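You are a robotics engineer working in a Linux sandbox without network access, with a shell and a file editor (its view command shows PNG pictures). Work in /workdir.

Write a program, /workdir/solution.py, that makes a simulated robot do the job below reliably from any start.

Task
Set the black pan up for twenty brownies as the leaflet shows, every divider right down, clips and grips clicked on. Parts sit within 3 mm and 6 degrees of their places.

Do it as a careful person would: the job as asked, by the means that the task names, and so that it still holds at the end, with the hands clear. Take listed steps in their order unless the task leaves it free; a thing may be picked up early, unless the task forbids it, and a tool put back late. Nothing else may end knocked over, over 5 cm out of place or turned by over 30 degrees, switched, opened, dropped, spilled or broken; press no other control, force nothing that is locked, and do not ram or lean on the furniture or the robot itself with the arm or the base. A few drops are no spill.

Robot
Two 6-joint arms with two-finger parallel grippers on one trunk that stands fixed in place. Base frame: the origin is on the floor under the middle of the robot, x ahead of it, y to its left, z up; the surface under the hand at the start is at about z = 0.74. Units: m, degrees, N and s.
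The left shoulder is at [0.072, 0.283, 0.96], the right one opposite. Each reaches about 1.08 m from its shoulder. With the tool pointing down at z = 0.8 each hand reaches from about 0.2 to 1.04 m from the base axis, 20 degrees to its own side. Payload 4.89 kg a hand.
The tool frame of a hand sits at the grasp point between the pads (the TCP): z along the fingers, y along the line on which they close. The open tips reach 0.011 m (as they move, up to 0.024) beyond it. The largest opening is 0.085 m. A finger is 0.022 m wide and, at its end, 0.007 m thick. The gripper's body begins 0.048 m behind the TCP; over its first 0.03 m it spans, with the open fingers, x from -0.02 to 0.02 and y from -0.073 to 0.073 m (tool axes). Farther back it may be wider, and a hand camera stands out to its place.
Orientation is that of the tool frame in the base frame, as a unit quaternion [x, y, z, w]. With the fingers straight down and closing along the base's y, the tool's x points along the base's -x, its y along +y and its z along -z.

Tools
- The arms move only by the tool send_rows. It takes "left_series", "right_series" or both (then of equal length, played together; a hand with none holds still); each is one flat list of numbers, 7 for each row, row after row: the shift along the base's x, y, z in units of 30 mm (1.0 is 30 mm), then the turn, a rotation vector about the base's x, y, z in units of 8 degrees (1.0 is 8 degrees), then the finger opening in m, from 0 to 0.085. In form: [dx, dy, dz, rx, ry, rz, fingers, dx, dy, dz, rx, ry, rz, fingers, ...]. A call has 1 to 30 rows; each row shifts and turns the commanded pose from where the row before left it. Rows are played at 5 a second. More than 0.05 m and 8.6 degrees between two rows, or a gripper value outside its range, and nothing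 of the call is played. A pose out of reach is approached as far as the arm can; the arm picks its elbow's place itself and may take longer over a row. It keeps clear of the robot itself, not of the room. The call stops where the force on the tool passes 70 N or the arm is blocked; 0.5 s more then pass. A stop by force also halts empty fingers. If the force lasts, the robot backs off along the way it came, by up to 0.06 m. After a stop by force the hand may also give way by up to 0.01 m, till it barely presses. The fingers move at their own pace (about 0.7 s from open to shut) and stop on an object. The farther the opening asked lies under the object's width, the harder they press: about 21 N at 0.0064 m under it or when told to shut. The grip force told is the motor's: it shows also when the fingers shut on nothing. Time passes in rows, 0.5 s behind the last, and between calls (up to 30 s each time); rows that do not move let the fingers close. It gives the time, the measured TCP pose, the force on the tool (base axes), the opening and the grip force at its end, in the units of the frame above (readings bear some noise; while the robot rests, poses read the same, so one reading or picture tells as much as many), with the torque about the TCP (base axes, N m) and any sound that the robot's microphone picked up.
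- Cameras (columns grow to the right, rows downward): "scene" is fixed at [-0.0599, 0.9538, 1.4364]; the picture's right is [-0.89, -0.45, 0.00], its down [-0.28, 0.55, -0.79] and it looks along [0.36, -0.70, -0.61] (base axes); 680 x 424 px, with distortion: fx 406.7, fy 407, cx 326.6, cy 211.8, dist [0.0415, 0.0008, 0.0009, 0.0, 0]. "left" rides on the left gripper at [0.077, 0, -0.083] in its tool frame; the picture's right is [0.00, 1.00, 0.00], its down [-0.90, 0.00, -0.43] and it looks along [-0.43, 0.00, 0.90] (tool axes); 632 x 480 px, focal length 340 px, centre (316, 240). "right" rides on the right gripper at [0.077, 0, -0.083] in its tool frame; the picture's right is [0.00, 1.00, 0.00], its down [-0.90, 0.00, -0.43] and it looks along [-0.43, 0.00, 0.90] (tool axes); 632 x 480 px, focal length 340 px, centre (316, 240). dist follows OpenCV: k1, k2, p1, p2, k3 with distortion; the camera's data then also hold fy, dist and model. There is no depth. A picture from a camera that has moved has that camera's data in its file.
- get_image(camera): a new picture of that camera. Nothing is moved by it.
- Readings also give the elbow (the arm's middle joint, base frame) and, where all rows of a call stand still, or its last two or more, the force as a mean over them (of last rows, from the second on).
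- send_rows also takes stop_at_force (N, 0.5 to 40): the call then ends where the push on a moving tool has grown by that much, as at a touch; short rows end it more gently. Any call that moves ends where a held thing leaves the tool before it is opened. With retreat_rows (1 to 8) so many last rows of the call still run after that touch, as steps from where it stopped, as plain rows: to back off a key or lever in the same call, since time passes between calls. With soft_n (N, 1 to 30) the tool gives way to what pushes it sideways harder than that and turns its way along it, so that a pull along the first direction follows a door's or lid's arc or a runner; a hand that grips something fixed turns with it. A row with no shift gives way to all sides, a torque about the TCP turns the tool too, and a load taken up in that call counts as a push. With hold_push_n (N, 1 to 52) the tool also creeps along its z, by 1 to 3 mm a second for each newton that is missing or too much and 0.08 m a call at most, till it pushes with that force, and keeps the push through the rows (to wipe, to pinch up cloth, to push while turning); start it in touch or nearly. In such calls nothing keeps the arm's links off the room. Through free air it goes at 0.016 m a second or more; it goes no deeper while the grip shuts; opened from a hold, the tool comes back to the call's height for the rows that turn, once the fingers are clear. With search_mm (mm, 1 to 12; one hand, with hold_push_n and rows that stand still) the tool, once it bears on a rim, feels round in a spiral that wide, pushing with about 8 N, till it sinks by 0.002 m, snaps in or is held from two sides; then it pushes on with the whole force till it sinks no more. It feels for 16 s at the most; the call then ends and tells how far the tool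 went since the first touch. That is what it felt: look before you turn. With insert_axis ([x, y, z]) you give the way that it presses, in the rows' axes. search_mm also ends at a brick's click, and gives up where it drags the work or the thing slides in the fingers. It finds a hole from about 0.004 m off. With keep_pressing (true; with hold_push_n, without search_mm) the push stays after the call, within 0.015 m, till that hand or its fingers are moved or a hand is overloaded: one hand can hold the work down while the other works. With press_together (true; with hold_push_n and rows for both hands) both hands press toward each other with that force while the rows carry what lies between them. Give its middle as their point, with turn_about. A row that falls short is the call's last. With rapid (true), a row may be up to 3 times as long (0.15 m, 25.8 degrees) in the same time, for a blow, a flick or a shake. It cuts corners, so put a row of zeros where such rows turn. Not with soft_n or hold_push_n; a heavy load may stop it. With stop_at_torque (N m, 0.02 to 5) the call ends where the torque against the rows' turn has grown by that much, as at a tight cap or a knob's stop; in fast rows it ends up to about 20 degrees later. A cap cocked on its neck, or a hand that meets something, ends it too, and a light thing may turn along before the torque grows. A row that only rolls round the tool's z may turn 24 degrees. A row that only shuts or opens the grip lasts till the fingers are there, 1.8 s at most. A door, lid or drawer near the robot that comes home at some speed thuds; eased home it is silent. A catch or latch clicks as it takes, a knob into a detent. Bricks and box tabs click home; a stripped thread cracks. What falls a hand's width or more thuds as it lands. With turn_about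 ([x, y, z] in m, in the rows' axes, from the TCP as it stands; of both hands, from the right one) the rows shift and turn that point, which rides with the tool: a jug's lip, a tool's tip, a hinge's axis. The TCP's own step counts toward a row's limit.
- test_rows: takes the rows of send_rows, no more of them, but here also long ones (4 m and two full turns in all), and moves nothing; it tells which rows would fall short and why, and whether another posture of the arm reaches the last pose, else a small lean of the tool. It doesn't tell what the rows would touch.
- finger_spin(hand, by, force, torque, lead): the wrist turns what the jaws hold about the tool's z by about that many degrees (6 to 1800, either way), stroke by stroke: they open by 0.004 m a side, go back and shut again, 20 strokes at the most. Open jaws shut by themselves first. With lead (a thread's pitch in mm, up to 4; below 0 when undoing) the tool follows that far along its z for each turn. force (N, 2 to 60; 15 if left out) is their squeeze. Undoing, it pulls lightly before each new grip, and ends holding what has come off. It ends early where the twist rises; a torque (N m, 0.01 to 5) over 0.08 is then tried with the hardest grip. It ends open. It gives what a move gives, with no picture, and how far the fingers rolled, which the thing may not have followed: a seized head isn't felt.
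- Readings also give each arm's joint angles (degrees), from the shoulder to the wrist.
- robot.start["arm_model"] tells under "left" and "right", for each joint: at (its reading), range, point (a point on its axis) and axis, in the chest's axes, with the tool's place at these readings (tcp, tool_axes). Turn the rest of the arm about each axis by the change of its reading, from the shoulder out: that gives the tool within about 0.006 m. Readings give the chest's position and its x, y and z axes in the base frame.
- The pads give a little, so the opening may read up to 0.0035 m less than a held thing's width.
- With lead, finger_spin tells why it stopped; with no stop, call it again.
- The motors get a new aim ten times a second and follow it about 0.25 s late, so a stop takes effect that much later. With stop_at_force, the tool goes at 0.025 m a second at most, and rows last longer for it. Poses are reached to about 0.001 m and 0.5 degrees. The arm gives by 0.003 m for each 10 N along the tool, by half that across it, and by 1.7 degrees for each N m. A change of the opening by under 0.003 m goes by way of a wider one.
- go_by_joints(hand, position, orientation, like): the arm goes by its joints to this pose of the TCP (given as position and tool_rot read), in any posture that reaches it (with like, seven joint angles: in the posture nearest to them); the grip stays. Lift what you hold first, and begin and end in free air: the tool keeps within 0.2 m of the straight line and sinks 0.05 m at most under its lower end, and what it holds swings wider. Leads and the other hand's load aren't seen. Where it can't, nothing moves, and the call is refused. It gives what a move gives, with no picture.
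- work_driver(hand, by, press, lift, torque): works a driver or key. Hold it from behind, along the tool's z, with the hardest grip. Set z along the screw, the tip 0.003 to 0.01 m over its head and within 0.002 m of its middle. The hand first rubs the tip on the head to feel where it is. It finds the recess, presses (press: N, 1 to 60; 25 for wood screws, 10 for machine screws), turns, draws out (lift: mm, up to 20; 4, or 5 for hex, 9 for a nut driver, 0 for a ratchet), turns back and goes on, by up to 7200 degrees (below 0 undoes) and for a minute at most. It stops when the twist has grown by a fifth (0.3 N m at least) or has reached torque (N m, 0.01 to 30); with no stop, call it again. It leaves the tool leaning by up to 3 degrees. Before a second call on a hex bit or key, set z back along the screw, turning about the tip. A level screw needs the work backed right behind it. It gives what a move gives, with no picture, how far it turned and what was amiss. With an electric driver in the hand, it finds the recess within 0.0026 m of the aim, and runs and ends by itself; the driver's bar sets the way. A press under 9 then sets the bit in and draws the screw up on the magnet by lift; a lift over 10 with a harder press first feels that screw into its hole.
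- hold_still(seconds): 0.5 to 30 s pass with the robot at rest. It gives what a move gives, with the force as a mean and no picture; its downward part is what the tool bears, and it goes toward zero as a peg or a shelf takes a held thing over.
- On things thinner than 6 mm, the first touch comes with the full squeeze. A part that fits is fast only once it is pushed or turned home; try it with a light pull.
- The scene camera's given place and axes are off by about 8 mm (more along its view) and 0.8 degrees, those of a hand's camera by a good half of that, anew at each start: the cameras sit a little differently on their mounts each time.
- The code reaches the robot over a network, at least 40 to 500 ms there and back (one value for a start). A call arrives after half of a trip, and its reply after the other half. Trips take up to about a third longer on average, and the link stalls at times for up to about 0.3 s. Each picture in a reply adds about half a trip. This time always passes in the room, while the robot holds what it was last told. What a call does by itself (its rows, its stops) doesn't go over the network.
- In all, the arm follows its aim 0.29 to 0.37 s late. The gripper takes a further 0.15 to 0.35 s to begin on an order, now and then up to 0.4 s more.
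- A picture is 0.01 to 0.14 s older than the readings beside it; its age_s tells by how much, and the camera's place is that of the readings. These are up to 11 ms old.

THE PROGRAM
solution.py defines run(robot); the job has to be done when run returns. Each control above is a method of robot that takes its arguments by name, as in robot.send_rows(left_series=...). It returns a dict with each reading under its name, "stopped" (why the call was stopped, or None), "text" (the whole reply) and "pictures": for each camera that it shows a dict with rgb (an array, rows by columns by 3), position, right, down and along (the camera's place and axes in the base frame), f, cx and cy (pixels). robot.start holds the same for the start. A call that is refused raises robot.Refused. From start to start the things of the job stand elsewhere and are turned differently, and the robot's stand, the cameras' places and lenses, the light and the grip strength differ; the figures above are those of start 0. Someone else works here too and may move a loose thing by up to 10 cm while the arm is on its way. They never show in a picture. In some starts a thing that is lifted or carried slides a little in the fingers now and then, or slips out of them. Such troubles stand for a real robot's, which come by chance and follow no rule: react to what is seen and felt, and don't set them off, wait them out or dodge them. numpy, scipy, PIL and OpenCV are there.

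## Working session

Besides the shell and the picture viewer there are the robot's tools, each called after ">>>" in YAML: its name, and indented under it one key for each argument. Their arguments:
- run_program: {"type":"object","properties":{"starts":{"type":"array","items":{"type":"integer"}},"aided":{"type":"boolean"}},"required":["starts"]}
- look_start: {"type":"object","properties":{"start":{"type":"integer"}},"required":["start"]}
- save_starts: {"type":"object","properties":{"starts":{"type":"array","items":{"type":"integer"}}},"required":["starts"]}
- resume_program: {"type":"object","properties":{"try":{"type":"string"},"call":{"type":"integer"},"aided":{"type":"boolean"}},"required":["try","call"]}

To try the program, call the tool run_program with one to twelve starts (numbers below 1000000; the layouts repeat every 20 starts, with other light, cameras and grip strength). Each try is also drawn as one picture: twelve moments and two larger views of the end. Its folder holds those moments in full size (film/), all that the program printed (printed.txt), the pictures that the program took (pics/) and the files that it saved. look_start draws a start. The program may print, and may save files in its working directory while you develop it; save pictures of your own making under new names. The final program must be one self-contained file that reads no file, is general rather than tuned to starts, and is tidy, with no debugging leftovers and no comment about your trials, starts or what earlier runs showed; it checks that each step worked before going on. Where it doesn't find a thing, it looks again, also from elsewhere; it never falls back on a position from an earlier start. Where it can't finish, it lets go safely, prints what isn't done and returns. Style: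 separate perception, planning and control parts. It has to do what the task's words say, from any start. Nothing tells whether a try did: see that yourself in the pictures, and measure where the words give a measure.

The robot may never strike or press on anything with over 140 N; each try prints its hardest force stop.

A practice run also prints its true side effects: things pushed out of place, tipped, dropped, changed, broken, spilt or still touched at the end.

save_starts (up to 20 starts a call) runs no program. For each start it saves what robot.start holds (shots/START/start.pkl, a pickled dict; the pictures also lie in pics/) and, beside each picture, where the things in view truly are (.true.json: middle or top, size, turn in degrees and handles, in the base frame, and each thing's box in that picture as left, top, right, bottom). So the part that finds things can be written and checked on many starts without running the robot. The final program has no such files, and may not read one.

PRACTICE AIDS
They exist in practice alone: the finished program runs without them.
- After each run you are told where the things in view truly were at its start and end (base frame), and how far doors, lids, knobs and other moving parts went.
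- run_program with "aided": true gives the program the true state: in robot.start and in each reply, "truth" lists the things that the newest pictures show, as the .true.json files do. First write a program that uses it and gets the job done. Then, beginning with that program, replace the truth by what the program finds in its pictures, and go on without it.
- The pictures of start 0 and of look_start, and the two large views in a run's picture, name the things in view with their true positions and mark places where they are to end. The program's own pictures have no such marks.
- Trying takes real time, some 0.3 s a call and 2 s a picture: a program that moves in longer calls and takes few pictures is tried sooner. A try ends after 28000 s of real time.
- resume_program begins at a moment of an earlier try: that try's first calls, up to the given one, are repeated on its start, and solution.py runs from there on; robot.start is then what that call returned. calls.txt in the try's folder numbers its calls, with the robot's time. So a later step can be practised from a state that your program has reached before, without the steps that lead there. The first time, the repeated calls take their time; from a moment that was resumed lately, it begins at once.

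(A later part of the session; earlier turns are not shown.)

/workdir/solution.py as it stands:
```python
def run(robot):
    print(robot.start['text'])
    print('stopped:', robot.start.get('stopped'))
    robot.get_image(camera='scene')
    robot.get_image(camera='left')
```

>>> resume_program:
  try: "046_start422"
  call: 418

```text
start 422: the program ran to its end; ended at 670 s after 2 calls; force stops 0; side effects: none; picture: runs/047_start422/film.png
truly, at the start (base frame, m): square-cornered baking pan middle [0.467, 0.15, 0.768], turned -95.0 degrees; lifting insert middle [0.464, 0.493, 0.78], turned 80.0 degrees; long divider middle [0.465, -0.218, 0.768], turned -111.0 degrees; long divider middle [0.495, -0.23, 0.768], turned -111.0 degrees; long divider middle [0.526, -0.242, 0.768], turned -111.0 degrees; short divider middle [0.341, -0.171, 0.768], turned -111.0 degrees; short divider middle [0.372, -0.183, 0.768], turned -111.0 degrees; short divider middle [0.403, -0.194, 0.768], turned -111.0 degrees; short divider middle [0.434, -0.206, 0.768], turned -111.0 degrees; rim clip middle [0.263, 0.217, 0.748], turned -179.0 degrees; handle grip middle [0.29, 0.354, 0.749], turned -16.0 degrees; rim clip middle [0.245, 0.165, 0.748], turned -18.0 degrees; handle grip middle [0.259, 0.043, 0.749], turned 160.0 degrees; strip holder middle [0.434, -0.206, 0.751], turned -111.0 degrees; leaflet middle [0.732, 0.064, 0.873], turned -82.0 degrees
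truly, at the end (base frame, m): square-cornered baking pan middle [0.467, 0.15, 0.768], turned -95.0 degrees; lifting insert middle [0.467, 0.15, 0.787], turned 85.0 degrees; long divider middle [0.513, 0.146, 0.77], turned -95.0 degrees; short divider middle [0.465, 0.127, 0.77], turned 174.0 degrees; short divider middle [0.46, 0.082, 0.77], turned 174.0 degrees; short divider middle [0.469, 0.174, 0.77], turned 175.0 degrees; handle grip middle [0.226, 0.394, 0.749], turned -14.0 degrees; rim clip middle [0.562, 0.141, 0.799], turned -96.0 degrees
t: 668.9
left_position: [0.245, 0.4118, 0.8252]
left_tool_rot: [-0.145, 0.974, -0.092, -0.148]
left_wrist_force: [0.7, 0.1, 1.1]
left_ft_torque: [0.0, 0.0, 0.01]
left_opening: 0.0404
left_finger_force: 0.2
left_joint angles: [-42.5, -23.8, 0.0, 155.8, 111.9, 90.7, -25.5]
left_elbow: [-0.0637, 0.3003, 1.3493]
left hand out of reach, approached as far as the arm can: row 4 (row 4: the arm would meet the robot's body; short by 0.007 m and 7.0 degrees)
right_position: [0.4217, -0.6004, 1.0475]
right_tool_rot: [0.002, 1.0, -0.002, -0.001]
right_wrist_force: [0.4, -0.5, -0.9]
right_ft_torque: [-0.03, -0.02, 0.01]
right_opening: 0.0848
right_finger_force: 0.0
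right_joint angles: [-45.7, -13.9, 0.0, 116.1, 102.3, 90.2, -45.5]
right_elbow: [-0.0043, -0.3418, 1.3722]
left joints allow a turn about the tool's z of: [150.0, 0.0]
chest position: [0.0001, 0.0, 0.9599]
chest axes: [[1.0, 0.0, 0.0], [0.0, 1.0, 0.0], [0.0, 0.0, 1.0]]
stopped: None
```

```bash
cd /workdir; cp dev/sol_045.py solution.py; cmp solution.py dev/sol_final_backup.py && cmp solution.py runs/046_start422/solution.py && echo restored; cat dev/chk.py
```

```text
restored
import numpy as np, sys
SEAT = {'I': [(0, 0, 787, 0)], 'L': [(0, y, 770, 0) for y in (46, 0, -46)], 'S': [(x, 0, 770, 90) for x in (-69, -23, 23, 69)],
        'C': [(0, y, 799, 0) for y in (96.2, -96.2)], 'G': [(x, 0, 797, 0) for x in (152.4, -152.4)]}
for line in sys.stdin:
    name, pan, *parts = [p.split() for p in line.strip().split(';')]
    px, py, pyaw = map(float, pan); c, s = np.cos(np.radians(pyaw)), np.sin(np.radians(pyaw)); worst = []; used = set()
    for k, *v in parts:
        x, y, z, yaw = map(float, v); lx, ly = c * (x - px) + s * (y - py), -s * (x - px) + c * (y - py)
        d, seat = min((np.linalg.norm([lx - q[0], ly - q[1], z - q[2]]), q) for q in SEAT[k]); used.add((k, seat))
        worst.append((d, abs((yaw - pyaw - seat[3] + 90) % 180 - 90), k))
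    print(name[0], 'seats filled', len(used), 'worst %.1f mm (%s), %.0f deg' % (max(worst)[0], max(worst)[2], max(w[1] for w in worst)))
```

>>> run_program:
  starts: [504,505,506,507,508,509,510,511]

```text
start 504: the program ran to its end; ended at 720 s after 459 calls; force stops 0; side effects: none; picture: runs/048_start504/film.png
truly, at the start (base frame, m): square-cornered baking pan middle [0.59, 0.146, 0.768], turned -95.0 degrees; lifting insert middle [0.577, 0.445, 0.78], turned 173.0 degrees; long divider middle [0.588, -0.231, 0.768], turned -102.0 degrees; long divider middle [0.621, -0.238, 0.768], turned -102.0 degrees; long divider middle [0.653, -0.245, 0.768], turned -102.0 degrees; short divider middle [0.459, -0.202, 0.768], turned -102.0 degrees; short divider middle [0.492, -0.209, 0.768], turned -102.0 degrees; short divider middle [0.524, -0.216, 0.768], turned -102.0 degrees; short divider middle [0.556, -0.224, 0.768], turned -102.0 degrees; rim clip middle [0.368, 0.081, 0.748], turned -2.0 degrees; handle grip middle [0.348, 0.307, 0.749], turned -86.0 degrees; rim clip middle [0.422, -0.005, 0.748], turned -112.0 degrees; handle grip middle [0.355, -0.078, 0.749], turned 10.0 degrees; leaflet middle [0.848, 0.118, 0.873], turned -90.0 degrees; strip holder middle [0.556, -0.224, 0.751], turned -102.0 degrees
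truly, at the end (base frame, m): square-cornered baking pan middle [0.589, 0.146, 0.768], turned -96.0 degrees; lifting insert middle [0.59, 0.146, 0.787], turned 84.0 degrees; long divider middle [0.544, 0.151, 0.77], turned -96.0 degrees; long divider middle [0.59, 0.147, 0.77], turned -95.0 degrees; long divider middle [0.636, 0.142, 0.77], turned -96.0 degrees; short divider middle [0.597, 0.216, 0.77], turned 174.0 degrees; short divider middle [0.588, 0.123, 0.77], turned 174.0 degrees; short divider middle [0.583, 0.078, 0.77], turned 174.0 degrees; short divider middle [0.593, 0.17, 0.77], turned 174.0 degrees; rim clip middle [0.494, 0.155, 0.799], turned -96.0 degrees; handle grip middle [0.604, 0.298, 0.797], turned -96.0 degrees; rim clip middle [0.685, 0.137, 0.799], turned -96.0 degrees; handle grip middle [0.575, -0.006, 0.797], turned -96.0 degrees
Setback: the handle grip is not where it was
The pan is set up.

start 505: the program ran to its end; ended at 682 s after 459 calls; force stops 0; side effects: none; picture: runs/048_start505/film.png
truly, at the start (base frame, m): square-cornered baking pan middle [0.446, 0.125, 0.768], turned -93.0 degrees; lifting insert middle [0.449, 0.552, 0.78], turned 104.0 degrees; long divider middle [0.362, -0.201, 0.768], turned -88.0 degrees; long divider middle [0.395, -0.2, 0.768], turned -88.0 degrees; long divider middle [0.428, -0.199, 0.768], turned -88.0 degrees; short divider middle [0.23, -0.207, 0.768], turned -88.0 degrees; short divider middle [0.263, -0.206, 0.768], turned -88.0 degrees; short divider middle [0.296, -0.204, 0.768], turned -88.0 degrees; short divider middle [0.329, -0.203, 0.768], turned -88.0 degrees; rim clip middle [0.283, 0.193, 0.748], turned -77.0 degrees; handle grip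 middle [0.371, 0.378, 0.749], turned -101.0 degrees; rim clip middle [0.274, 0.077, 0.748], turned -139.0 degrees; handle grip middle [0.266, -0.059, 0.749], turned -100.0 degrees; leaflet middle [0.744, 0.053, 0.873], turned -95.0 degrees
truly, at the end (base frame, m): square-cornered baking pan middle [0.448, 0.13, 0.768], turned -94.0 degrees; lifting insert middle [0.448, 0.129, 0.787], turned 86.0 degrees; long divider middle [0.494, 0.126, 0.77], turned -94.0 degrees; long divider middle [0.448, 0.13, 0.77], turned -94.0 degrees; long divider middle [0.402, 0.133, 0.77], turned -94.0 degrees; short divider middle [0.454, 0.199, 0.77], turned 175.0 degrees; short divider middle [0.45, 0.153, 0.77], turned 175.0 degrees; short divider middle [0.446, 0.107, 0.77], turned 175.0 degrees; short divider middle [0.443, 0.061, 0.77], turned 176.0 degrees; rim clip middle [0.352, 0.137, 0.799], turned -95.0 degrees; handle grip middle [0.46, 0.282, 0.797], turned -95.0 degrees; rim clip middle [0.544, 0.122, 0.799], turned -94.0 degrees; handle grip middle [0.436, -0.023, 0.797], turned -94.0 degrees
Setback: the insert is not where it was
The pan is set up.

start 506: the program ran to its end; ended at 848 s after 549 calls; force stops 0; side effects: none; picture: runs/048_start506/film.png
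truly, at the start (base frame, m): square-cornered baking pan middle [0.551, 0.18, 0.768], turned -87.0 degrees; lifting insert middle [0.511, 0.532, 0.78], turned 73.0 degrees; long divider middle [0.589, -0.156, 0.768], turned -85.0 degrees; long divider middle [0.622, -0.153, 0.768], turned -85.0 degrees; long divider middle [0.654, -0.15, 0.768], turned -85.0 degrees; short divider middle [0.457, -0.168, 0.768], turned -85.0 degrees; short divider middle [0.49, -0.165, 0.768], turned -85.0 degrees; short divider middle [0.523, -0.162, 0.768], turned -85.0 degrees; short divider middle [0.556, -0.159, 0.768], turned -85.0 degrees; rim clip middle [0.359, 0.198, 0.748], turned -157.0 degrees; handle grip middle [0.343, 0.299, 0.749], turned -7.0 degrees; rim clip middle [0.396, 0.026, 0.748], turned 89.0 degrees; handle grip middle [0.32, -0.024, 0.749], turned 7.0 degrees; leaflet middle [0.792, 0.21, 0.873], turned -96.0 degrees; strip holder middle [0.556, -0.159, 0.751], turned -85.0 degrees
truly, at the end (base frame, m): square-cornered baking pan middle [0.55, 0.18, 0.768], turned -87.0 degrees; lifting insert middle [0.551, 0.18, 0.787], turned 93.0 degrees; long divider middle [0.505, 0.178, 0.77], turned -87.0 degrees; long divider middle [0.551, 0.181, 0.77], turned 93.0 degrees; long divider middle [0.597, 0.183, 0.77], turned -87.0 degrees; short divider middle [0.547, 0.25, 0.77], turned -177.0 degrees; short divider middle [0.55, 0.204, 0.77], turned -177.0 degrees; short divider middle [0.553, 0.158, 0.77], turned -177.0 degrees; short divider middle [0.554, 0.112, 0.77], turned -177.0 degrees; rim clip middle [0.455, 0.175, 0.799], turned 93.0 degrees; handle grip middle [0.543, 0.332, 0.797], turned -87.0 degrees; rim clip middle [0.646, 0.185, 0.799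], turned 93.0 degrees; handle grip middle [0.558, 0.028, 0.797], turned -87.0 degrees
Setback: the long divider slipped out of the fingers
Setback: the short divider slipped out of the fingers
The pan is set up.

start 507: the program ran to its end; ended at 812 s after 578 calls; force stops 0; side effects: none; picture: runs/048_start507/film.png
truly, at the start (base frame, m): square-cornered baking pan middle [0.553, 0.136, 0.768], turned -94.0 degrees; lifting insert middle [0.543, 0.542, 0.78], turned 89.0 degrees; long divider middle [0.623, -0.188, 0.768], turned -84.0 degrees; long divider middle [0.656, -0.184, 0.768], turned -84.0 degrees; long divider middle [0.689, -0.18, 0.768], turned -84.0 degrees; short divider middle [0.492, -0.202, 0.768], turned -84.0 degrees; short divider middle [0.525, -0.199, 0.768], turned -84.0 degrees; short divider middle [0.558, -0.195, 0.768], turned -84.0 degrees; short divider middle [0.59, -0.191, 0.768], turned -84.0 degrees; rim clip middle [0.348, 0.175, 0.748], turned -168.0 degrees; handle grip middle [0.388, 0.307, 0.749], turned -18.0 degrees; rim clip middle [0.345, 0.104, 0.748], turned -57.0 degrees; handle grip middle [0.337, 0.0, 0.749], turned 1.0 degrees; leaflet middle [0.79, 0.207, 0.873], turned -93.0 degrees; strip holder middle [0.59, -0.191, 0.751], turned -84.0 degrees
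truly, at the end (base frame, m): square-cornered baking pan middle [0.552, 0.136, 0.768], turned -94.0 degrees; lifting insert middle [0.552, 0.136, 0.787], turned 86.0 degrees; long divider middle [0.506, 0.139, 0.77], turned -94.0 degrees; long divider middle [0.552, 0.135, 0.77], turned -94.0 degrees; long divider middle [0.598, 0.132, 0.77], turned 86.0 degrees; short divider middle [0.557, 0.205, 0.77], turned 176.0 degrees; short divider middle [0.554, 0.158, 0.77], turned 176.0 degrees; short divider middle [0.55, 0.112, 0.77], turned 176.0 degrees; short divider middle [0.546, 0.066, 0.77], turned 176.0 degrees; rim clip middle [0.457, 0.143, 0.799], turned 86.0 degrees; handle grip middle [0.564, 0.288, 0.797], turned -94.0 degrees; rim clip middle [0.648, 0.129, 0.799], turned -95.0 degrees; handle grip middle [0.541, -0.016, 0.797], turned 86.0 degrees
Setback: the insert is not where it was
Setback: the long divider slipped out of the fingers
Setback: the short divider slipped out of the fingers
The pan is set up.

start 508: the program ran to its end; ended at 632 s after 434 calls; force stops 0; side effects: none; picture: runs/048_start508/film.png
truly, at the start (base frame, m): square-cornered baking pan middle [0.475, 0.224, 0.768], turned -81.0 degrees; lifting insert middle [0.429, 0.635, 0.78], turned -123.0 degrees; long divider middle [0.454, -0.115, 0.768], turned -79.0 degrees; long divider middle [0.487, -0.109, 0.768], turned -79.0 degrees; long divider middle [0.519, -0.102, 0.768], turned -79.0 degrees; short divider middle [0.325, -0.141, 0.768], turned -79.0 degrees; short divider middle [0.357, -0.135, 0.768], turned -79.0 degrees; short divider middle [0.39, -0.128, 0.768], turned -79.0 degrees; short divider middle [0.422, -0.122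, 0.768], turned -79.0 degrees; rim clip middle [0.259, 0.251, 0.748], turned -120.0 degrees; handle grip middle [0.277, 0.401, 0.749], turned 65.0 degrees; rim clip middle [0.264, 0.13, 0.748], turned -61.0 degrees; handle grip middle [0.246, 0.048, 0.749], turned 87.0 degrees; leaflet middle [0.723, 0.181, 0.873], turned -89.0 degrees; strip holder middle [0.422, -0.122, 0.751], turned -79.0 degrees
truly, at the end (base frame, m): square-cornered baking pan middle [0.475, 0.225, 0.768], turned -81.0 degrees; lifting insert middle [0.474, 0.226, 0.787], turned -81.0 degrees; long divider middle [0.52, 0.233, 0.77], turned -81.0 degrees; long divider middle [0.429, 0.219, 0.77], turned -81.0 degrees; long divider middle [0.475, 0.226, 0.77], turned -81.0 degrees; short divider middle [0.465, 0.294, 0.77], turned -171.0 degrees; short divider middle [0.471, 0.249, 0.77], turned -171.0 degrees; short divider middle [0.478, 0.204, 0.77], turned -171.0 degrees; short divider middle [0.485, 0.158, 0.77], turned -171.0 degrees; rim clip middle [0.38, 0.21, 0.799], turned -82.0 degrees; handle grip middle [0.452, 0.376, 0.797], turned 98.0 degrees; rim clip middle [0.57, 0.239, 0.799], turned -82.0 degrees; handle grip middle [0.497, 0.074, 0.797], turned 98.0 degrees
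The pan is set up.

start 509: the program ran to its end; ended at 906 s after 478 calls; force stops 0; side effects: none; picture: runs/048_start509/film.png
truly, at the start (base frame, m): square-cornered baking pan middle [0.444, 0.137, 0.768], turned -97.0 degrees; lifting insert middle [0.462, 0.462, 0.78], turned 179.0 degrees; long divider middle [0.526, -0.206, 0.768], turned -84.0 degrees; long divider middle [0.559, -0.202, 0.768], turned -84.0 degrees; long divider middle [0.592, -0.199, 0.768], turned -84.0 degrees; short divider middle [0.395, -0.219, 0.768], turned -84.0 degrees; short divider middle [0.428, -0.216, 0.768], turned -84.0 degrees; short divider middle [0.461, -0.212, 0.768], turned -84.0 degrees; short divider middle [0.493, -0.209, 0.768], turned -84.0 degrees; rim clip middle [0.251, 0.21, 0.748], turned -50.0 degrees; handle grip middle [0.246, 0.302, 0.749], turned -71.0 degrees; rim clip middle [0.232, 0.128, 0.748], turned 178.0 degrees; handle grip middle [0.337, -0.1, 0.749], turned 1.0 degrees; leaflet middle [0.736, 0.164, 0.873], turned -86.0 degrees; strip holder middle [0.493, -0.209, 0.751], turned -84.0 degrees
truly, at the end (base frame, m): square-cornered baking pan middle [0.444, 0.137, 0.768], turned -97.0 degrees; lifting insert middle [0.443, 0.136, 0.787], turned 83.0 degrees; long divider middle [0.542, -0.198, 0.771], turned -84.0 degrees; long divider middle [0.561, -0.202, 0.768], turned -84.0 degrees; long divider middle [0.592, -0.199, 0.768], turned -84.0 degrees; short divider middle [0.395, -0.219, 0.768], turned -84.0 degrees; short divider middle [0.428, -0.216, 0.768], turned -84.0 degrees; short divider middle [0.461, -0.212, 0.768], turned -84.0 degrees; short divider middle [0.494, -0.209, 0.768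], turned -84.0 degrees; rim clip middle [0.251, 0.21, 0.748], turned -50.0 degrees; handle grip middle [0.246, 0.302, 0.749], turned -71.0 degrees; rim clip middle [0.232, 0.128, 0.748], turned 178.0 degrees; handle grip middle [0.337, -0.1, 0.749], turned 1.0 degrees
Setback: the long divider slipped out of the fingers
Setback: the long divider is not where it was
Setback: the long divider is not where it was
Setback: the long divider is not where it was
Setback: the long divider is not where it was
Setback: the long divider is not where it was
Setback: the long divider is not where it was
Setback: the long divider is not where it was
Setback: the long divider is not where it was
Setback: the long divider is not where it was
Setback: the long divider is not where it was
Setback: the long divider is not where it was
Not done: long divider, long divider, long divider, short divider, short divider, short divider, short divider, rim clip, rim clip, handle grip, handle grip

start 510: the program ran to its end; ended at 731 s after 431 calls; force stops 0; side effects: none; picture: runs/048_start510/film.png
truly, at the start (base frame, m): square-cornered baking pan middle [0.497, 0.207, 0.768], turned -91.0 degrees; lifting insert middle [0.484, 0.579, 0.78], turned -170.0 degrees; long divider middle [0.615, -0.153, 0.768], turned -83.0 degrees; long divider middle [0.648, -0.149, 0.768], turned -83.0 degrees; long divider middle [0.681, -0.145, 0.768], turned -83.0 degrees; short divider middle [0.484, -0.168, 0.768], turned -83.0 degrees; short divider middle [0.517, -0.164, 0.768], turned -83.0 degrees; short divider middle [0.55, -0.16, 0.768], turned -83.0 degrees; short divider middle [0.582, -0.157, 0.768], turned -83.0 degrees; rim clip middle [0.354, 0.266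, 0.748], turned -110.0 degrees; handle grip middle [0.431, 0.423, 0.749], turned 96.0 degrees; rim clip middle [0.309, 0.162, 0.748], turned -17.0 degrees; handle grip middle [0.369, -0.059, 0.749], turned 143.0 degrees; leaflet middle [0.737, 0.237, 0.873], turned -87.0 degrees; strip holder middle [0.582, -0.157, 0.751], turned -83.0 degrees
truly, at the end (base frame, m): square-cornered baking pan middle [0.497, 0.207, 0.768], turned -91.0 degrees; lifting insert middle [0.497, 0.207, 0.787], turned 89.0 degrees; long divider middle [0.543, 0.206, 0.77], turned -91.0 degrees; long divider middle [0.497, 0.207, 0.77], turned -91.0 degrees; long divider middle [0.451, 0.208, 0.77], turned -91.0 degrees; short divider middle [0.496, 0.138, 0.77], turned 179.0 degrees; short divider middle [0.498, 0.23, 0.77], turned 179.0 degrees; short divider middle [0.499, 0.276, 0.77], turned 179.0 degrees; short divider middle [0.496, 0.184, 0.77], turned 179.0 degrees; rim clip middle [0.401, 0.209, 0.799], turned -91.0 degrees; handle grip middle [0.5, 0.359, 0.797], turned 89.0 degrees; rim clip middle [0.593, 0.204, 0.799], turned -91.0 degrees; handle grip middle [0.493, 0.054, 0.797], turned 89.0 degrees
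The pan is set up.

start 511: the program ran to its end; ended at 636 s after 431 calls; force stops 0; side effects: none; picture: runs/048_start511/film.png
truly, at the start (base frame, m): square-cornered baking pan middle [0.508, 0.161, 0.768], turned -89.0 degrees; lifting insert middle [0.445, 0.518, 0.78], turned -84.0 degrees; long divider middle [0.552, -0.143, 0.768], turned -97.0 degrees; long divider middle [0.585, -0.147, 0.768], turned -97.0 degrees; long divider middle [0.618, -0.151, 0.768], turned -97.0 degrees; short divider middle [0.421, -0.127, 0.768], turned -97.0 degrees; short divider middle [0.454, -0.131, 0.768], turned -97.0 degrees; short divider middle [0.486, -0.135, 0.768], turned -97.0 degrees; short divider middle [0.519, -0.139, 0.768], turned -97.0 degrees; rim clip middle [0.339, 0.252, 0.748], turned 160.0 degrees; handle grip middle [0.313, 0.342, 0.749], turned 85.0 degrees; rim clip middle [0.333, 0.155, 0.748], turned 64.0 degrees; handle grip middle [0.347, -0.108, 0.749], turned 12.0 degrees; strip holder middle [0.519, -0.139, 0.751], turned -97.0 degrees; leaflet middle [0.773, 0.089, 0.873], turned -87.0 degrees
truly, at the end (base frame, m): square-cornered baking pan middle [0.508, 0.161, 0.768], turned -89.0 degrees; lifting insert middle [0.508, 0.161, 0.787], turned -89.0 degrees; long divider middle [0.462, 0.161, 0.77], turned -90.0 degrees; long divider middle [0.508, 0.162, 0.77], turned -89.0 degrees; long divider middle [0.554, 0.161, 0.77], turned -89.0 degrees; short divider middle [0.508, 0.185, 0.77], turned 180.0 degrees; short divider middle [0.508, 0.138, 0.77], turned 180.0 degrees; short divider middle [0.509, 0.092, 0.77], turned -180.0 degrees; short divider middle [0.508, 0.23, 0.77], turned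 179.0 degrees; rim clip middle [0.604, 0.162, 0.799], turned 91.0 degrees; handle grip middle [0.506, 0.313, 0.797], turned 90.0 degrees; rim clip middle [0.412, 0.16, 0.799], turned 91.0 degrees; handle grip middle [0.509, 0.008, 0.797], turned -90.0 degrees
The pan is set up.
```

View /workdir/runs/048_start509/film.png

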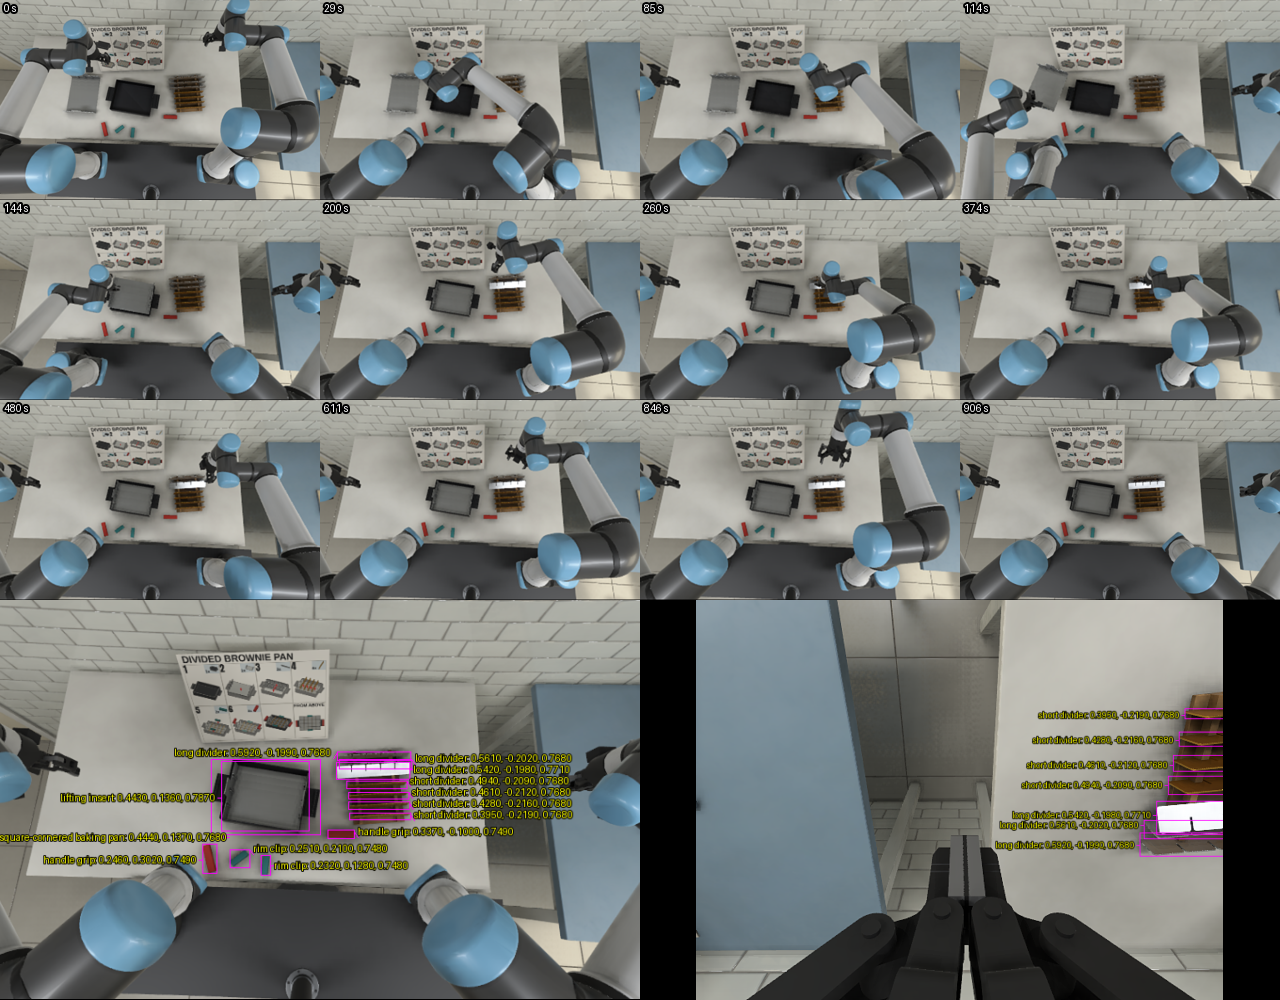

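```bash
cd /workdir; cat src/e_job.py
```

```text
# ======================================================================================
# The job
# ======================================================================================

ATTEMPTS, MOST_INSPECTIONS = 12, 3
TRIES = np.array([(0, 0), (0, 1.3), (0, -1.3), (1.5, 0), (-1.5, 0), (0, 2.6), (0, -2.6)]) * MM
HOVER = 14 * MM
END_PLAY, GRASP_PLAY = 1 * MM, 2 * MM


class Lookout:
    """Takes the pictures and keeps the world's poses up to date."""

    def __init__(self, world, arms, seats):
        self.world, self.arms, self.seats = world, arms, seats

    def free_arm(self, place):
        """An arm with nothing in its hand, on the place's side if possible, with the other one parked."""
        arm = min(self.arms.values(), key=lambda arm: (arm.load is not None, SIDE[arm.hand] * (0.05 - place[1])))
        return arm.alone()

    def aim(self, arm, target, yaws, slant, reach):
        """Turns the camera on the target along the first heading that the arm can take; tells whether it could."""
        arm.asked = arm.asked if arm.load else WIDE_OPEN
        for extra, yaw in itertools.product((0, 0.07), yaws):
            tool = viewpoint(target, yaw, slant, reach + extra)
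            if np.isfinite(strain(arm.hand, tool)) and self.world.clearance(gripper_boxes(WIDE_OPEN), tool) > 0.03:
                way = arm.way_to(tool)
                if way:
                    arm.follow(way, still=2)
                    return True
        return False

    def look_round(self, arm, target, directions):
        """Views of the target from those of the (heading, slant, distance) that the arm can take."""
        return [arm.look() for yaw, slant, reach in directions if self.aim(arm, target, [yaw], slant, reach)]

    def overview(self, spots):
        views = []
        for hand, x, y, yaw in spots:
            arm = self.arms[hand].other if self.arms[hand].load else self.arms[hand]
            views += self.look_round(arm.alone(), np.array([x, y, TABLE_Z]), [(yaw, 0, 0.48)])
        return views

    def correct(self, views, thing):
        """Corrects the pose of a thing that stands on the table or in its base; tells whether it shows there."""
        play = IN_ITS_BASE if thing.on else STANDING
        result = best_fit(views, thing.shape, thing.pose, play, self.world.others(thing))
        if result.holds():
            self.world.put(thing, result.pose)
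        return result.holds()

    def refit(self, views, thing):
        if not self.correct(views, thing):
            self.lose(thing)

    def confirm(self, views, thing):
        """Makes sure that whatever the views show of a thing is where it should be."""
        result = fit(views, thing.shape, thing.pose, BARELY, self.world.others(thing), reaches=(4, 3, 2))
        if result.count >= 25 and result.support < 0.25:
            self.lose(thing)

    def lose(self, thing):
        thing.lost, thing.on = True, None
        raise Setback(f'the {thing.shape.name} is not where it was')

    def spot(self, views, thing, centre, radius, fallen=False):
        """Searches the views for a thing that stands on the table, or has fallen; tells whether it shows."""
        if fallen:
            seats = [seat.pose for seat in self.seats if seat.shape is thing.shape and seat.base.known]
            frame = any_pose(views, self.world, thing, centre, radius, seats)
        else:
            frame = standing_pose(views, self.world, thing, centre, radius)
        if frame is not None:
            self.world.put(thing, frame if thing.pose is None else nearest_turn(frame, thing.pose))
        return frame is not None

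    def find_near(self, thing, turn):
        """Looks for a thing from all round its last place; `turn` varies the viewpoints."""
        place, fallen = np.r_[thing.middle[:2], TABLE_Z + 0.025], thing.shape not in (PAN, HOLDER)
        views = self.look_round(self.free_arm(place), place, turned(ALL_ROUND, turn))
        for base in (self.world.pan, self.world.holder):
            if base.known and np.linalg.norm(base.middle - place) < 0.22:
                self.correct(views, base)
        return any(self.spot(views, thing, place, radius, fallen) for radius in (0.12, 0.22))

    def find(self, thing):
        """Looks for a lost thing, first round its last place and then all over the table."""
        thing.searches += 1
        turn = wrap(23 * (thing.searches - 1), 60)
        if thing.pose is not None and self.find_near(thing, turn):
            return
        views = []
        for spots in OVERVIEWS:
            views += self.overview(spots)
            if self.spot(views, thing, TABLE_MIDDLE, TABLE_RADIUS, thing.shape not in (PAN, HOLDER)):
                thing.lost = True
                if self.find_near(thing, turn + 15):
                    return
        raise Setback(f'the {thing.shape.name} is nowhere to be seen')

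    def calibrate(self):
        """Finds the pan and fits both cameras' mounts to views of it from all sides. Gives all the views."""
        overviews = []
        for spots in OVERVIEWS:
            overviews += self.overview(spots)
            for _, rough in search(overviews, PAN, standing_poses(overviews, PAN, TABLE_MIDDLE, 0.3), number=3)[:1]:
                middle = apply(rough.pose, PAN.middle)
                directions = turned(CALIBRATION_VIEWS, across(rough.pose))
                views = [view for hand in ('right', 'left')
                         for view in self.look_round(self.arms[hand].alone(), middle, directions)]
                result = fit(views + overviews, PAN, rough.pose, reaches=FROM_AFAR, calibrate=True)
                if result.holds(0.85):
                    self.world.put(self.world.pan, result.pose)
                    return overviews, views
                for arm in self.arms.values():
                    arm.camera.mount = np.eye(4)
        raise Setback('the pan is nowhere to be seen')

    def survey(self):
        """Finds everything that the job needs, and the leaflet that it has to keep clear of."""
        world = self.world
        overviews, close_views = self.calibrate()
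        frame = leaflet_pose(overviews[1:2] + close_views[1::2])
        if frame is not None:
            world.put(world.leaflet, frame)
        for thing in world.things:
            if thing.lost and thing.shape in (HOLDER, INSERT, *BLOCKS):
                if not self.spot(overviews, thing, TABLE_MIDDLE, TABLE_RADIUS):
                    self.find(thing)
        self.read_holder()
        world.note_worktop()

    def read_holder(self):
        """Notes which slots hold the brass dividers and which the steel ones."""
        world, holder = self.world, self.world.holder
        views = self.look_round(self.free_arm(holder.middle), holder.middle, turned(HOLDER_VIEWS, across(holder.pose)))
        self.refit(views, holder)
        slots = sorted((holder.pose @ slot for slot in holder_slots()), key=lambda slot: brassiness(views, slot))
        for divider, slot in zip([thing for thing in world.things if thing.shape in DIVIDERS], slots):
            world.put(divider, slot)
            divider.on = holder
        self.refit(views, holder)

    def review_pan(self, arm):
        """Measures the pan and the insert in it from above, and gives the views."""
        pan, insert = self.world.pan, self.world.insert
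        if not self.aim(arm, pan.middle, [across(pan.pose) + turn for turn in (0, 90, -90)], 5, 0.3):
            raise Setback('the pan cannot be seen from above')
        views = [arm.look()]
        self.refit(views, pan)
        if insert.on is pan:
            self.correct(views, insert)
        return views

    def inspect(self, arm):
        """Shows a held divider to the other hand's camera, to learn how it sits in the fingers."""
        load = arm.load
        shown = [pose(*MEETING_PLACE, yaw) @ pose(*-load.part.shape.middle) for yaw in (0, 180)]
        shown = min(shown, key=lambda frame: strain(arm.hand, load.tool_at(frame)))
        arm.alone().travel(load.tool_at(shown), still=2)
        views = self.look_round(arm.other, load.part.middle, turned(INSPECTION_VIEWS, 90 * SIDE[arm.hand]))
        arm.alone()
        self.correct_load(views, arm)

    def correct_load(self, views, arm):
        """Learns from the other hand's views how a part sits in the fingers."""
        arm.check_load()
        load = arm.load
        play = IN_THE_FINGERS[[0, 2, 1, 3, 5, 4]] if load.grasp.roll % 180 else IN_THE_FINGERS
        result = best_fit(views, load.part.shape, load.part.pose, play, self.world.others(load.part))
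        if result.holds(0.5):
            load.pose = load.grasp.squared(inverse(arm.pose) @ result.pose)
            self.world.put(load.part, arm.pose @ load.pose)


class Job:
    def __init__(self, robot):
        self.world, readings = World(), dict(robot.start)
        left, right = (Arm(robot, hand, readings, self.world) for hand in HANDS)
        left.other, right.other = right, left
        self.arms = {'left': left, 'right': right}
        self.seats = leaflet_steps(self.world)
        self.lookout = Lookout(self.world, self.arms, self.seats)

    @property
    def loaded_arm(self):
        return next((arm for arm in self.arms.values() if arm.load), None)

    # Taking ----------------------------------------------------------------------------

    def choose(self, seat):
        """The free part for a seat: one that has strayed goes first, else the nearest."""
        taken = [other.part for other in self.seats]
        free = [thing for thing in self.world.things if thing.shape is seat.shape and thing not in taken]
        return min(free, key=lambda thing: (thing.on is not None, distance(thing.pose, seat.pose)))

    def way_in(self, arm, load, seat, *via):
        """The way round in which the arm can bring its load into the seat; None if it cannot."""
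        slack = GRASP_PLAY if load is arm.load else 0
        for _, turn in seat_choices(self.world, arm.hand, load, via[-1] if via else arm.pose, seat, slack):
            there = load.tool_at(seat.pose @ turn)
            if arm.alone().reaches(*via, raised(there, 0.1), there):
                return turn
        return None

    def fetch(self, part, seat=None):
        """Gets a part into a hand with a grasp that is fit for work, and for the seat if one is given."""
        choices = pick_choices(self.world, part)

        def way_there(grasp):
            tool = part.pose @ grasp.frame
            return raised(tool, 0.08), tool, raised(tool, 0.08)

        for _, hand, grasp in [choice for choice in choices if choice[2].fit_for_work][:30]:
            arm, load, way = self.arms[hand], Load(part, grasp, inverse(grasp.frame)), way_there(grasp)
            if arm.alone().reaches(*way) if seat is None else self.way_in(arm, load, seat, *way) is not None:
                self.pick(arm, part, grasp)
                return arm
        relays = [(cost + more, self.arms[hand], grasp, frame, second) for cost, hand, grasp in choices[:60]
                  for more, frame, second in handover_choices(hand, self.arms[hand].other.hand, part.shape, grasp)[:2]]
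        for _, arm, grasp, frame, second in cheapest_first(relays)[:30]:
            if arm.alone().reaches(*way_there(grasp), frame @ grasp.frame) and arm.other.reaches(frame @ second.frame):
                self.pick(arm, part, grasp)
                self.hand_over(arm, frame, second)
                return arm.other
        self.draw_clear(part)
        self.lookout.lose(part)

    def draw_clear(self, part):
        """Presses the shut fingertips lightly on a part that is hemmed in, and draws it into the open."""
        for hand, tool, shift in itertools.islice(drag_choices(self.world, part), 30):
            arm, before = self.arms[hand], tool @ pose(z=-APPROACH)
            if arm.alone().reaches(raised(before, 0.08), tool, pose(*shift) @ tool):
                arm.asked = 0
                arm.travel(before)
                arm.feel(raised(tool, 3 * MM), 3)
                arm.feel(raised(tool, -8 * MM), 4, stride=MM)
                arm.wipe(shift, 5)
                arm.move(raised(arm.pose, 8 * MM))
                arm.withdraw(0)
                self.world.put(part, pose(*shift) @ part.pose)
                return

    def pick(self, arm, part, grasp):
        lookout, witness = self.lookout, part.on or part
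        at_rest = witness.shape not in DIVIDERS and standing(witness.pose)
        yaw, reach = heading(part.pose @ grasp.frame @ FINGERS_DOWN), 0.19 if witness.shape in BLOCKS else 0.33
        if at_rest and lookout.aim(arm, witness.middle, [yaw, 0, yaw + 180], 10, reach):
            lookout.refit([arm.look()], witness)
        try:
            load = arm.grasp(part, grasp)
            if load is None:
                lookout.lose(part)
            if at_rest:
                lookout.confirm([arm.look()], witness)
        except Setback:
            part.failed_grasps.append(grasp)
            arm.withdraw(grasp.opening)
            raise
        load.sure, part.on, arm.load = at_rest, None, load
        arm.feel(raised(arm.pose, 0.02), 15)

    def hand_over(self, giver, frame, grasp):
        """Holds the part out at a pose, where the other hand takes it with the grasp."""
        taker, part = giver.other, giver.load.part
        giver.travel(giver.load.tool_at(frame))
        taker.asked = grasp.opening
        taker.travel(part.pose @ grasp.frame @ pose(z=-0.12), still=2)
        if part.shape in BLOCKS:
            self.lookout.correct_load([taker.look()], giver)
        load = taker.grasp(part, grasp)
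        if load is None:
            taker.withdraw(grasp.opening, 0.12)
            giver.check_load()
            raise Setback(f'the {part.shape.name} could not be handed over')
        opening, giver.load, taker.load = giver.load.grasp.opening, None, load
        giver.withdraw(opening, 0.12)

    def put_down(self, arm):
        """Sets whatever the arm holds on a free place on the table."""
        load = arm.load
        for _, frame in itertools.islice(rest_choices(self.world, arm.hand, load, arm.pose), 30):
            tool = load.tool_at(frame)
            if arm.alone().reaches(raised(tool, 0.1), tool):
                arm.travel(raised(tool, 2 * HOVER))
                arm.feel(raised(tool, -8 * MM), 4 if load.part.shape is INSERT else 3, stride=2 * MM)
                arm.let_go().lost = True
                return
        raise Setback(f'there is no place to put the {load.part.shape.name} down')

    # Seating ---------------------------------------------------------------------------

    def height_left(self, arm, home):
        return (inverse(home) @ arm.pose @ arm.load.pose)[2, 3]

    def gauge(self, arm, seat, home):
        """Learns how far the insert has slid in the fingers by touching the pan's rim with the held end."""
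        load = arm.load
        over_rim = home @ pose(np.sign(load.grasp.frame[0, 3]) * 6 * MM, 0, seat.lip)
        arm.settle(load.tool_at(raised(over_rim, 2 * HOVER)))
        if arm.feel(load.tool_at(raised(over_rim, -HOVER)), 4, stride=2 * MM):
            load.pose = load.pose @ pose(z=seat.lip - self.height_left(arm, home))

    def lean_in(self, arm, seat, home):
        """Dips one end in, the insert's by a corner, feels for the wall at that end, levels the part and lowers it."""
        load, shape = arm.load, seat.shape
        end = -1 if load.grasp.frame[0, 3] > 0 else 1
        roll, aside = (3, 2.5 * MM) if shape is INSERT else (0, 0)
        dipped, short = seat.lip - 5 * MM, (2 if load.sure else 3.5) * MM

        def tool(offset, pitch=5, roll=0):
            return load.tool_at(tipped(home, shape, end, offset, pitch, roll))

        if shape is INSERT:
            self.gauge(arm, seat, home)
        arm.settle(tool((-short, -aside, seat.lip + HOVER), roll=roll))
        if arm.feel(tool((-short, -aside, dipped), roll=roll), 2, stride=2 * MM):
            return False
        if aside:
            arm.feel(tool((-short, 0.8 * aside, dipped), roll=roll), 3, stride=1.5 * MM)
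            if arm.feel(tool((-short, 0.8 * aside, dipped)), 2, stride=2 * MM):
                return False
        arm.feel(tool((6 * MM, 0, dipped)), 2.2, stride=0.6 * MM)
        corner = apply(inverse(home) @ arm.pose @ load.pose, [end * shape.high[0], 0, 0])
        shift = end * corner[0] - shape.high[0] + 0.2 * MM
        if arm.feel(tool((shift, 0, dipped), pitch=0), 3, stride=2 * MM):
            return False
        bottom = tool((shift, 0, -4 * MM), pitch=0)
        arm.feel(bottom, 4, give=2)
        rubbing = shape is INSERT and 6 * MM < self.height_left(arm, home) < seat.lip - 12 * MM
        if rubbing:
            arm.feel(bottom, 8, give=2)
        return self.height_left(arm, home) < 13 * MM

    def centre_insert(self, arm, home):
        """Draws the insert off the pan's wall to the middle, by means of a long divider that is held in its slots."""
        insert = self.world.insert.pose
        centred = nearest_turn(self.seats[0].pose, insert) @ inverse(insert) @ home
        centred = raised(centred, self.height_left(arm, home) + 0.5 * MM)
        side = np.sign((inverse(centred) @ arm.load.part.pose)[0, 3])
        for along in (-side * END_PLAY, 0):
            arm.feel(arm.load.tool_at(centred @ pose(along)), 5, stride=MM)

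    def slot_in(self, arm, seat, home):
        """Lowers a short divider till the fingers stand on the long ones; it drops the rest when let go."""
        arm.settle(arm.load.tool_at(raised(home, seat.lip + HOVER)))
        arm.feel(arm.load.tool_at(raised(home, 14 * MM)), 4, give=2)
        return self.height_left(arm, home) < 28 * MM

    def click_on(self, arm, seat, home):
        """Presses a clip or a grip on till it snaps; where no snap is heard, a light pull tells."""
        arm.settle(arm.load.tool_at(raised(home, seat.lip + HOVER)))
        arm.sounds = ''
        arm.feel(arm.load.tool_at(raised(home, -8 * MM)), 9, stride=2 * MM, give=2)
        if 'snap' in arm.sounds:
            return True
        arm.feel(raised(arm.pose, 2 * MM), 15)
        return arm.feel(raised(arm.pose, 8 * MM), 4, stride=MM)

    def press_down(self, arm, seat):
        """Presses on a part with the shut fingers; tells whether it is right down."""
        tool = nearest_turn(seat.pose @ pose(z=seat.shape.size[2] + tip_reach(0)) @ FINGERS_DOWN, arm.pose)
        if not np.isfinite(strain(arm.hand, tool)):
            tool = tool @ HALF_TURN
        aside = np.linalg.norm((arm.pose - tool)[:2, 3])
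        if aside > 4 * MM or distance(arm.pose, tool) > 2 * APPROACH or angle(arm.pose, tool) > 5:
            arm.travel(raised(tool, APPROACH / 2))
        arm.grip(0)
        arm.feel(raised(tool, -4 * MM), 6 if seat.shape in DIVIDERS else 9, give=2)
        height = arm.pose[2, 3] - tool[2, 3]
        arm.move(raised(arm.pose, APPROACH))
        return abs(height) < 2.2 * MM

    def place(self, arm, seat):
        load, turn = arm.load, self.way_in(arm, arm.load, seat)
        if turn is None:
            self.put_down(arm)
            raise Setback(f'the {seat.shape.name} cannot be put in as it is held')
        home = seat.pose @ turn
        method = {INSERT: self.lean_in, LONG: self.lean_in, SHORT: self.slot_in}.get(seat.shape, self.click_on)
        arm.travel(load.tool_at(raised(home, seat.lip + 2 * HOVER)), still=2)
        self.lookout.confirm([arm.look()], self.world.pan)
        for offset in TRIES:
            if arm.load_askew:
                break
            if method(arm, seat, home @ pose(*offset)):
                if seat.shape is LONG:
                    self.centre_insert(arm, home @ pose(*offset))
                self.world.put(arm.let_go(), home)
                return
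            arm.feel(raised(arm.pose, max(0, seat.lip + HOVER - self.height_left(arm, home))), 8)
        if arm.load_askew:
            arm.set_down()
        else:
            arm.feel(raised(arm.pose, 0.05), 8)
        raise Setback(f'the {seat.shape.name} does not go in')

    def fill(self, seat):
        """Brings a part into its seat and makes sure of it."""
        arm = self.loaded_arm
        part = arm.load.part if arm else self.choose(seat)
        fell_in = arm is None and seat.holds(part)
        if fell_in:
            arm = self.lookout.free_arm(part.middle)
        else:
            arm = arm or self.fetch(part, seat if part.shape in DIVIDERS or standing(part.pose) else None)
            if not arm.load.sure:
                self.remeasure(arm)
            self.place(arm, seat)
        if (part.shape in DIVIDERS or fell_in and part.shape in BLOCKS) and not self.press_down(arm, seat):
            self.lookout.lose(part)
        part.on = seat.base
        views = self.lookout.review_pan(arm)
        self.lookout.confirm(views, part)
        seat.part = part

    # Recovering ------------------------------------------------------------------------

    def remeasure(self, arm):
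        """Learns how a part sits in the hand: a well held divider is inspected, anything else is taken afresh."""
        load = arm.load
        if load.part.shape in DIVIDERS and load.grasp.fit_for_work and load.inspections < MOST_INSPECTIONS:
            load.inspections += 1
            self.lookout.inspect(arm)
        else:
            self.put_down(arm)
            raise Setback(f'the {load.part.shape.name} has to be taken afresh')

    def recover(self):
        """After a setback: finds what is lost and measures the pan again."""
        for thing in self.world.things:
            if thing.lost and thing is not self.world.leaflet:
                self.lookout.find(thing)
        if self.loaded_arm:
            self.loaded_arm.load.sure = False
        self.lookout.review_pan(self.lookout.free_arm(self.world.pan.middle))

    def attempt(self, step, *arguments, recover=None):
        """Runs a step till it works, or gives up; tells which."""
        for count in range(ATTEMPTS):
            try:
                if count and recover:
                    recover()
                step(*arguments)
                return True
            except Setback as setback:
                print('Setback:', setback)
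        return False

    def check_all(self):
        """Looks at the finished pan; a part that doesn't show in its seat is seen to again."""
        views = self.lookout.review_pan(self.lookout.free_arm(self.world.pan.middle))
        for seat in self.seats:
            try:
                if seat.part is None:
                    self.fill(seat)
                else:
                    self.lookout.confirm(views, seat.part)
            except Setback:
                seat.part = None
                raise

    def leave(self):
        """Frees the hands and takes them clear of the work."""
        if self.loaded_arm:
            self.put_down(self.loaded_arm)
        for arm in self.arms.values():
            arm.park()

    def run(self):
        done = (self.attempt(self.lookout.survey)
                and all(self.attempt(self.fill, seat, recover=self.recover) for seat in self.seats)
                and self.attempt(self.check_all, recover=self.recover))
        self.attempt(self.leave)
        missing = [seat.shape.name for seat in self.seats if seat.part is None]
        print('The pan is set up.' if done else 'Not done: ' + (', '.join(missing) or 'the last check'))


def run(robot):
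    Job(robot).run()
```

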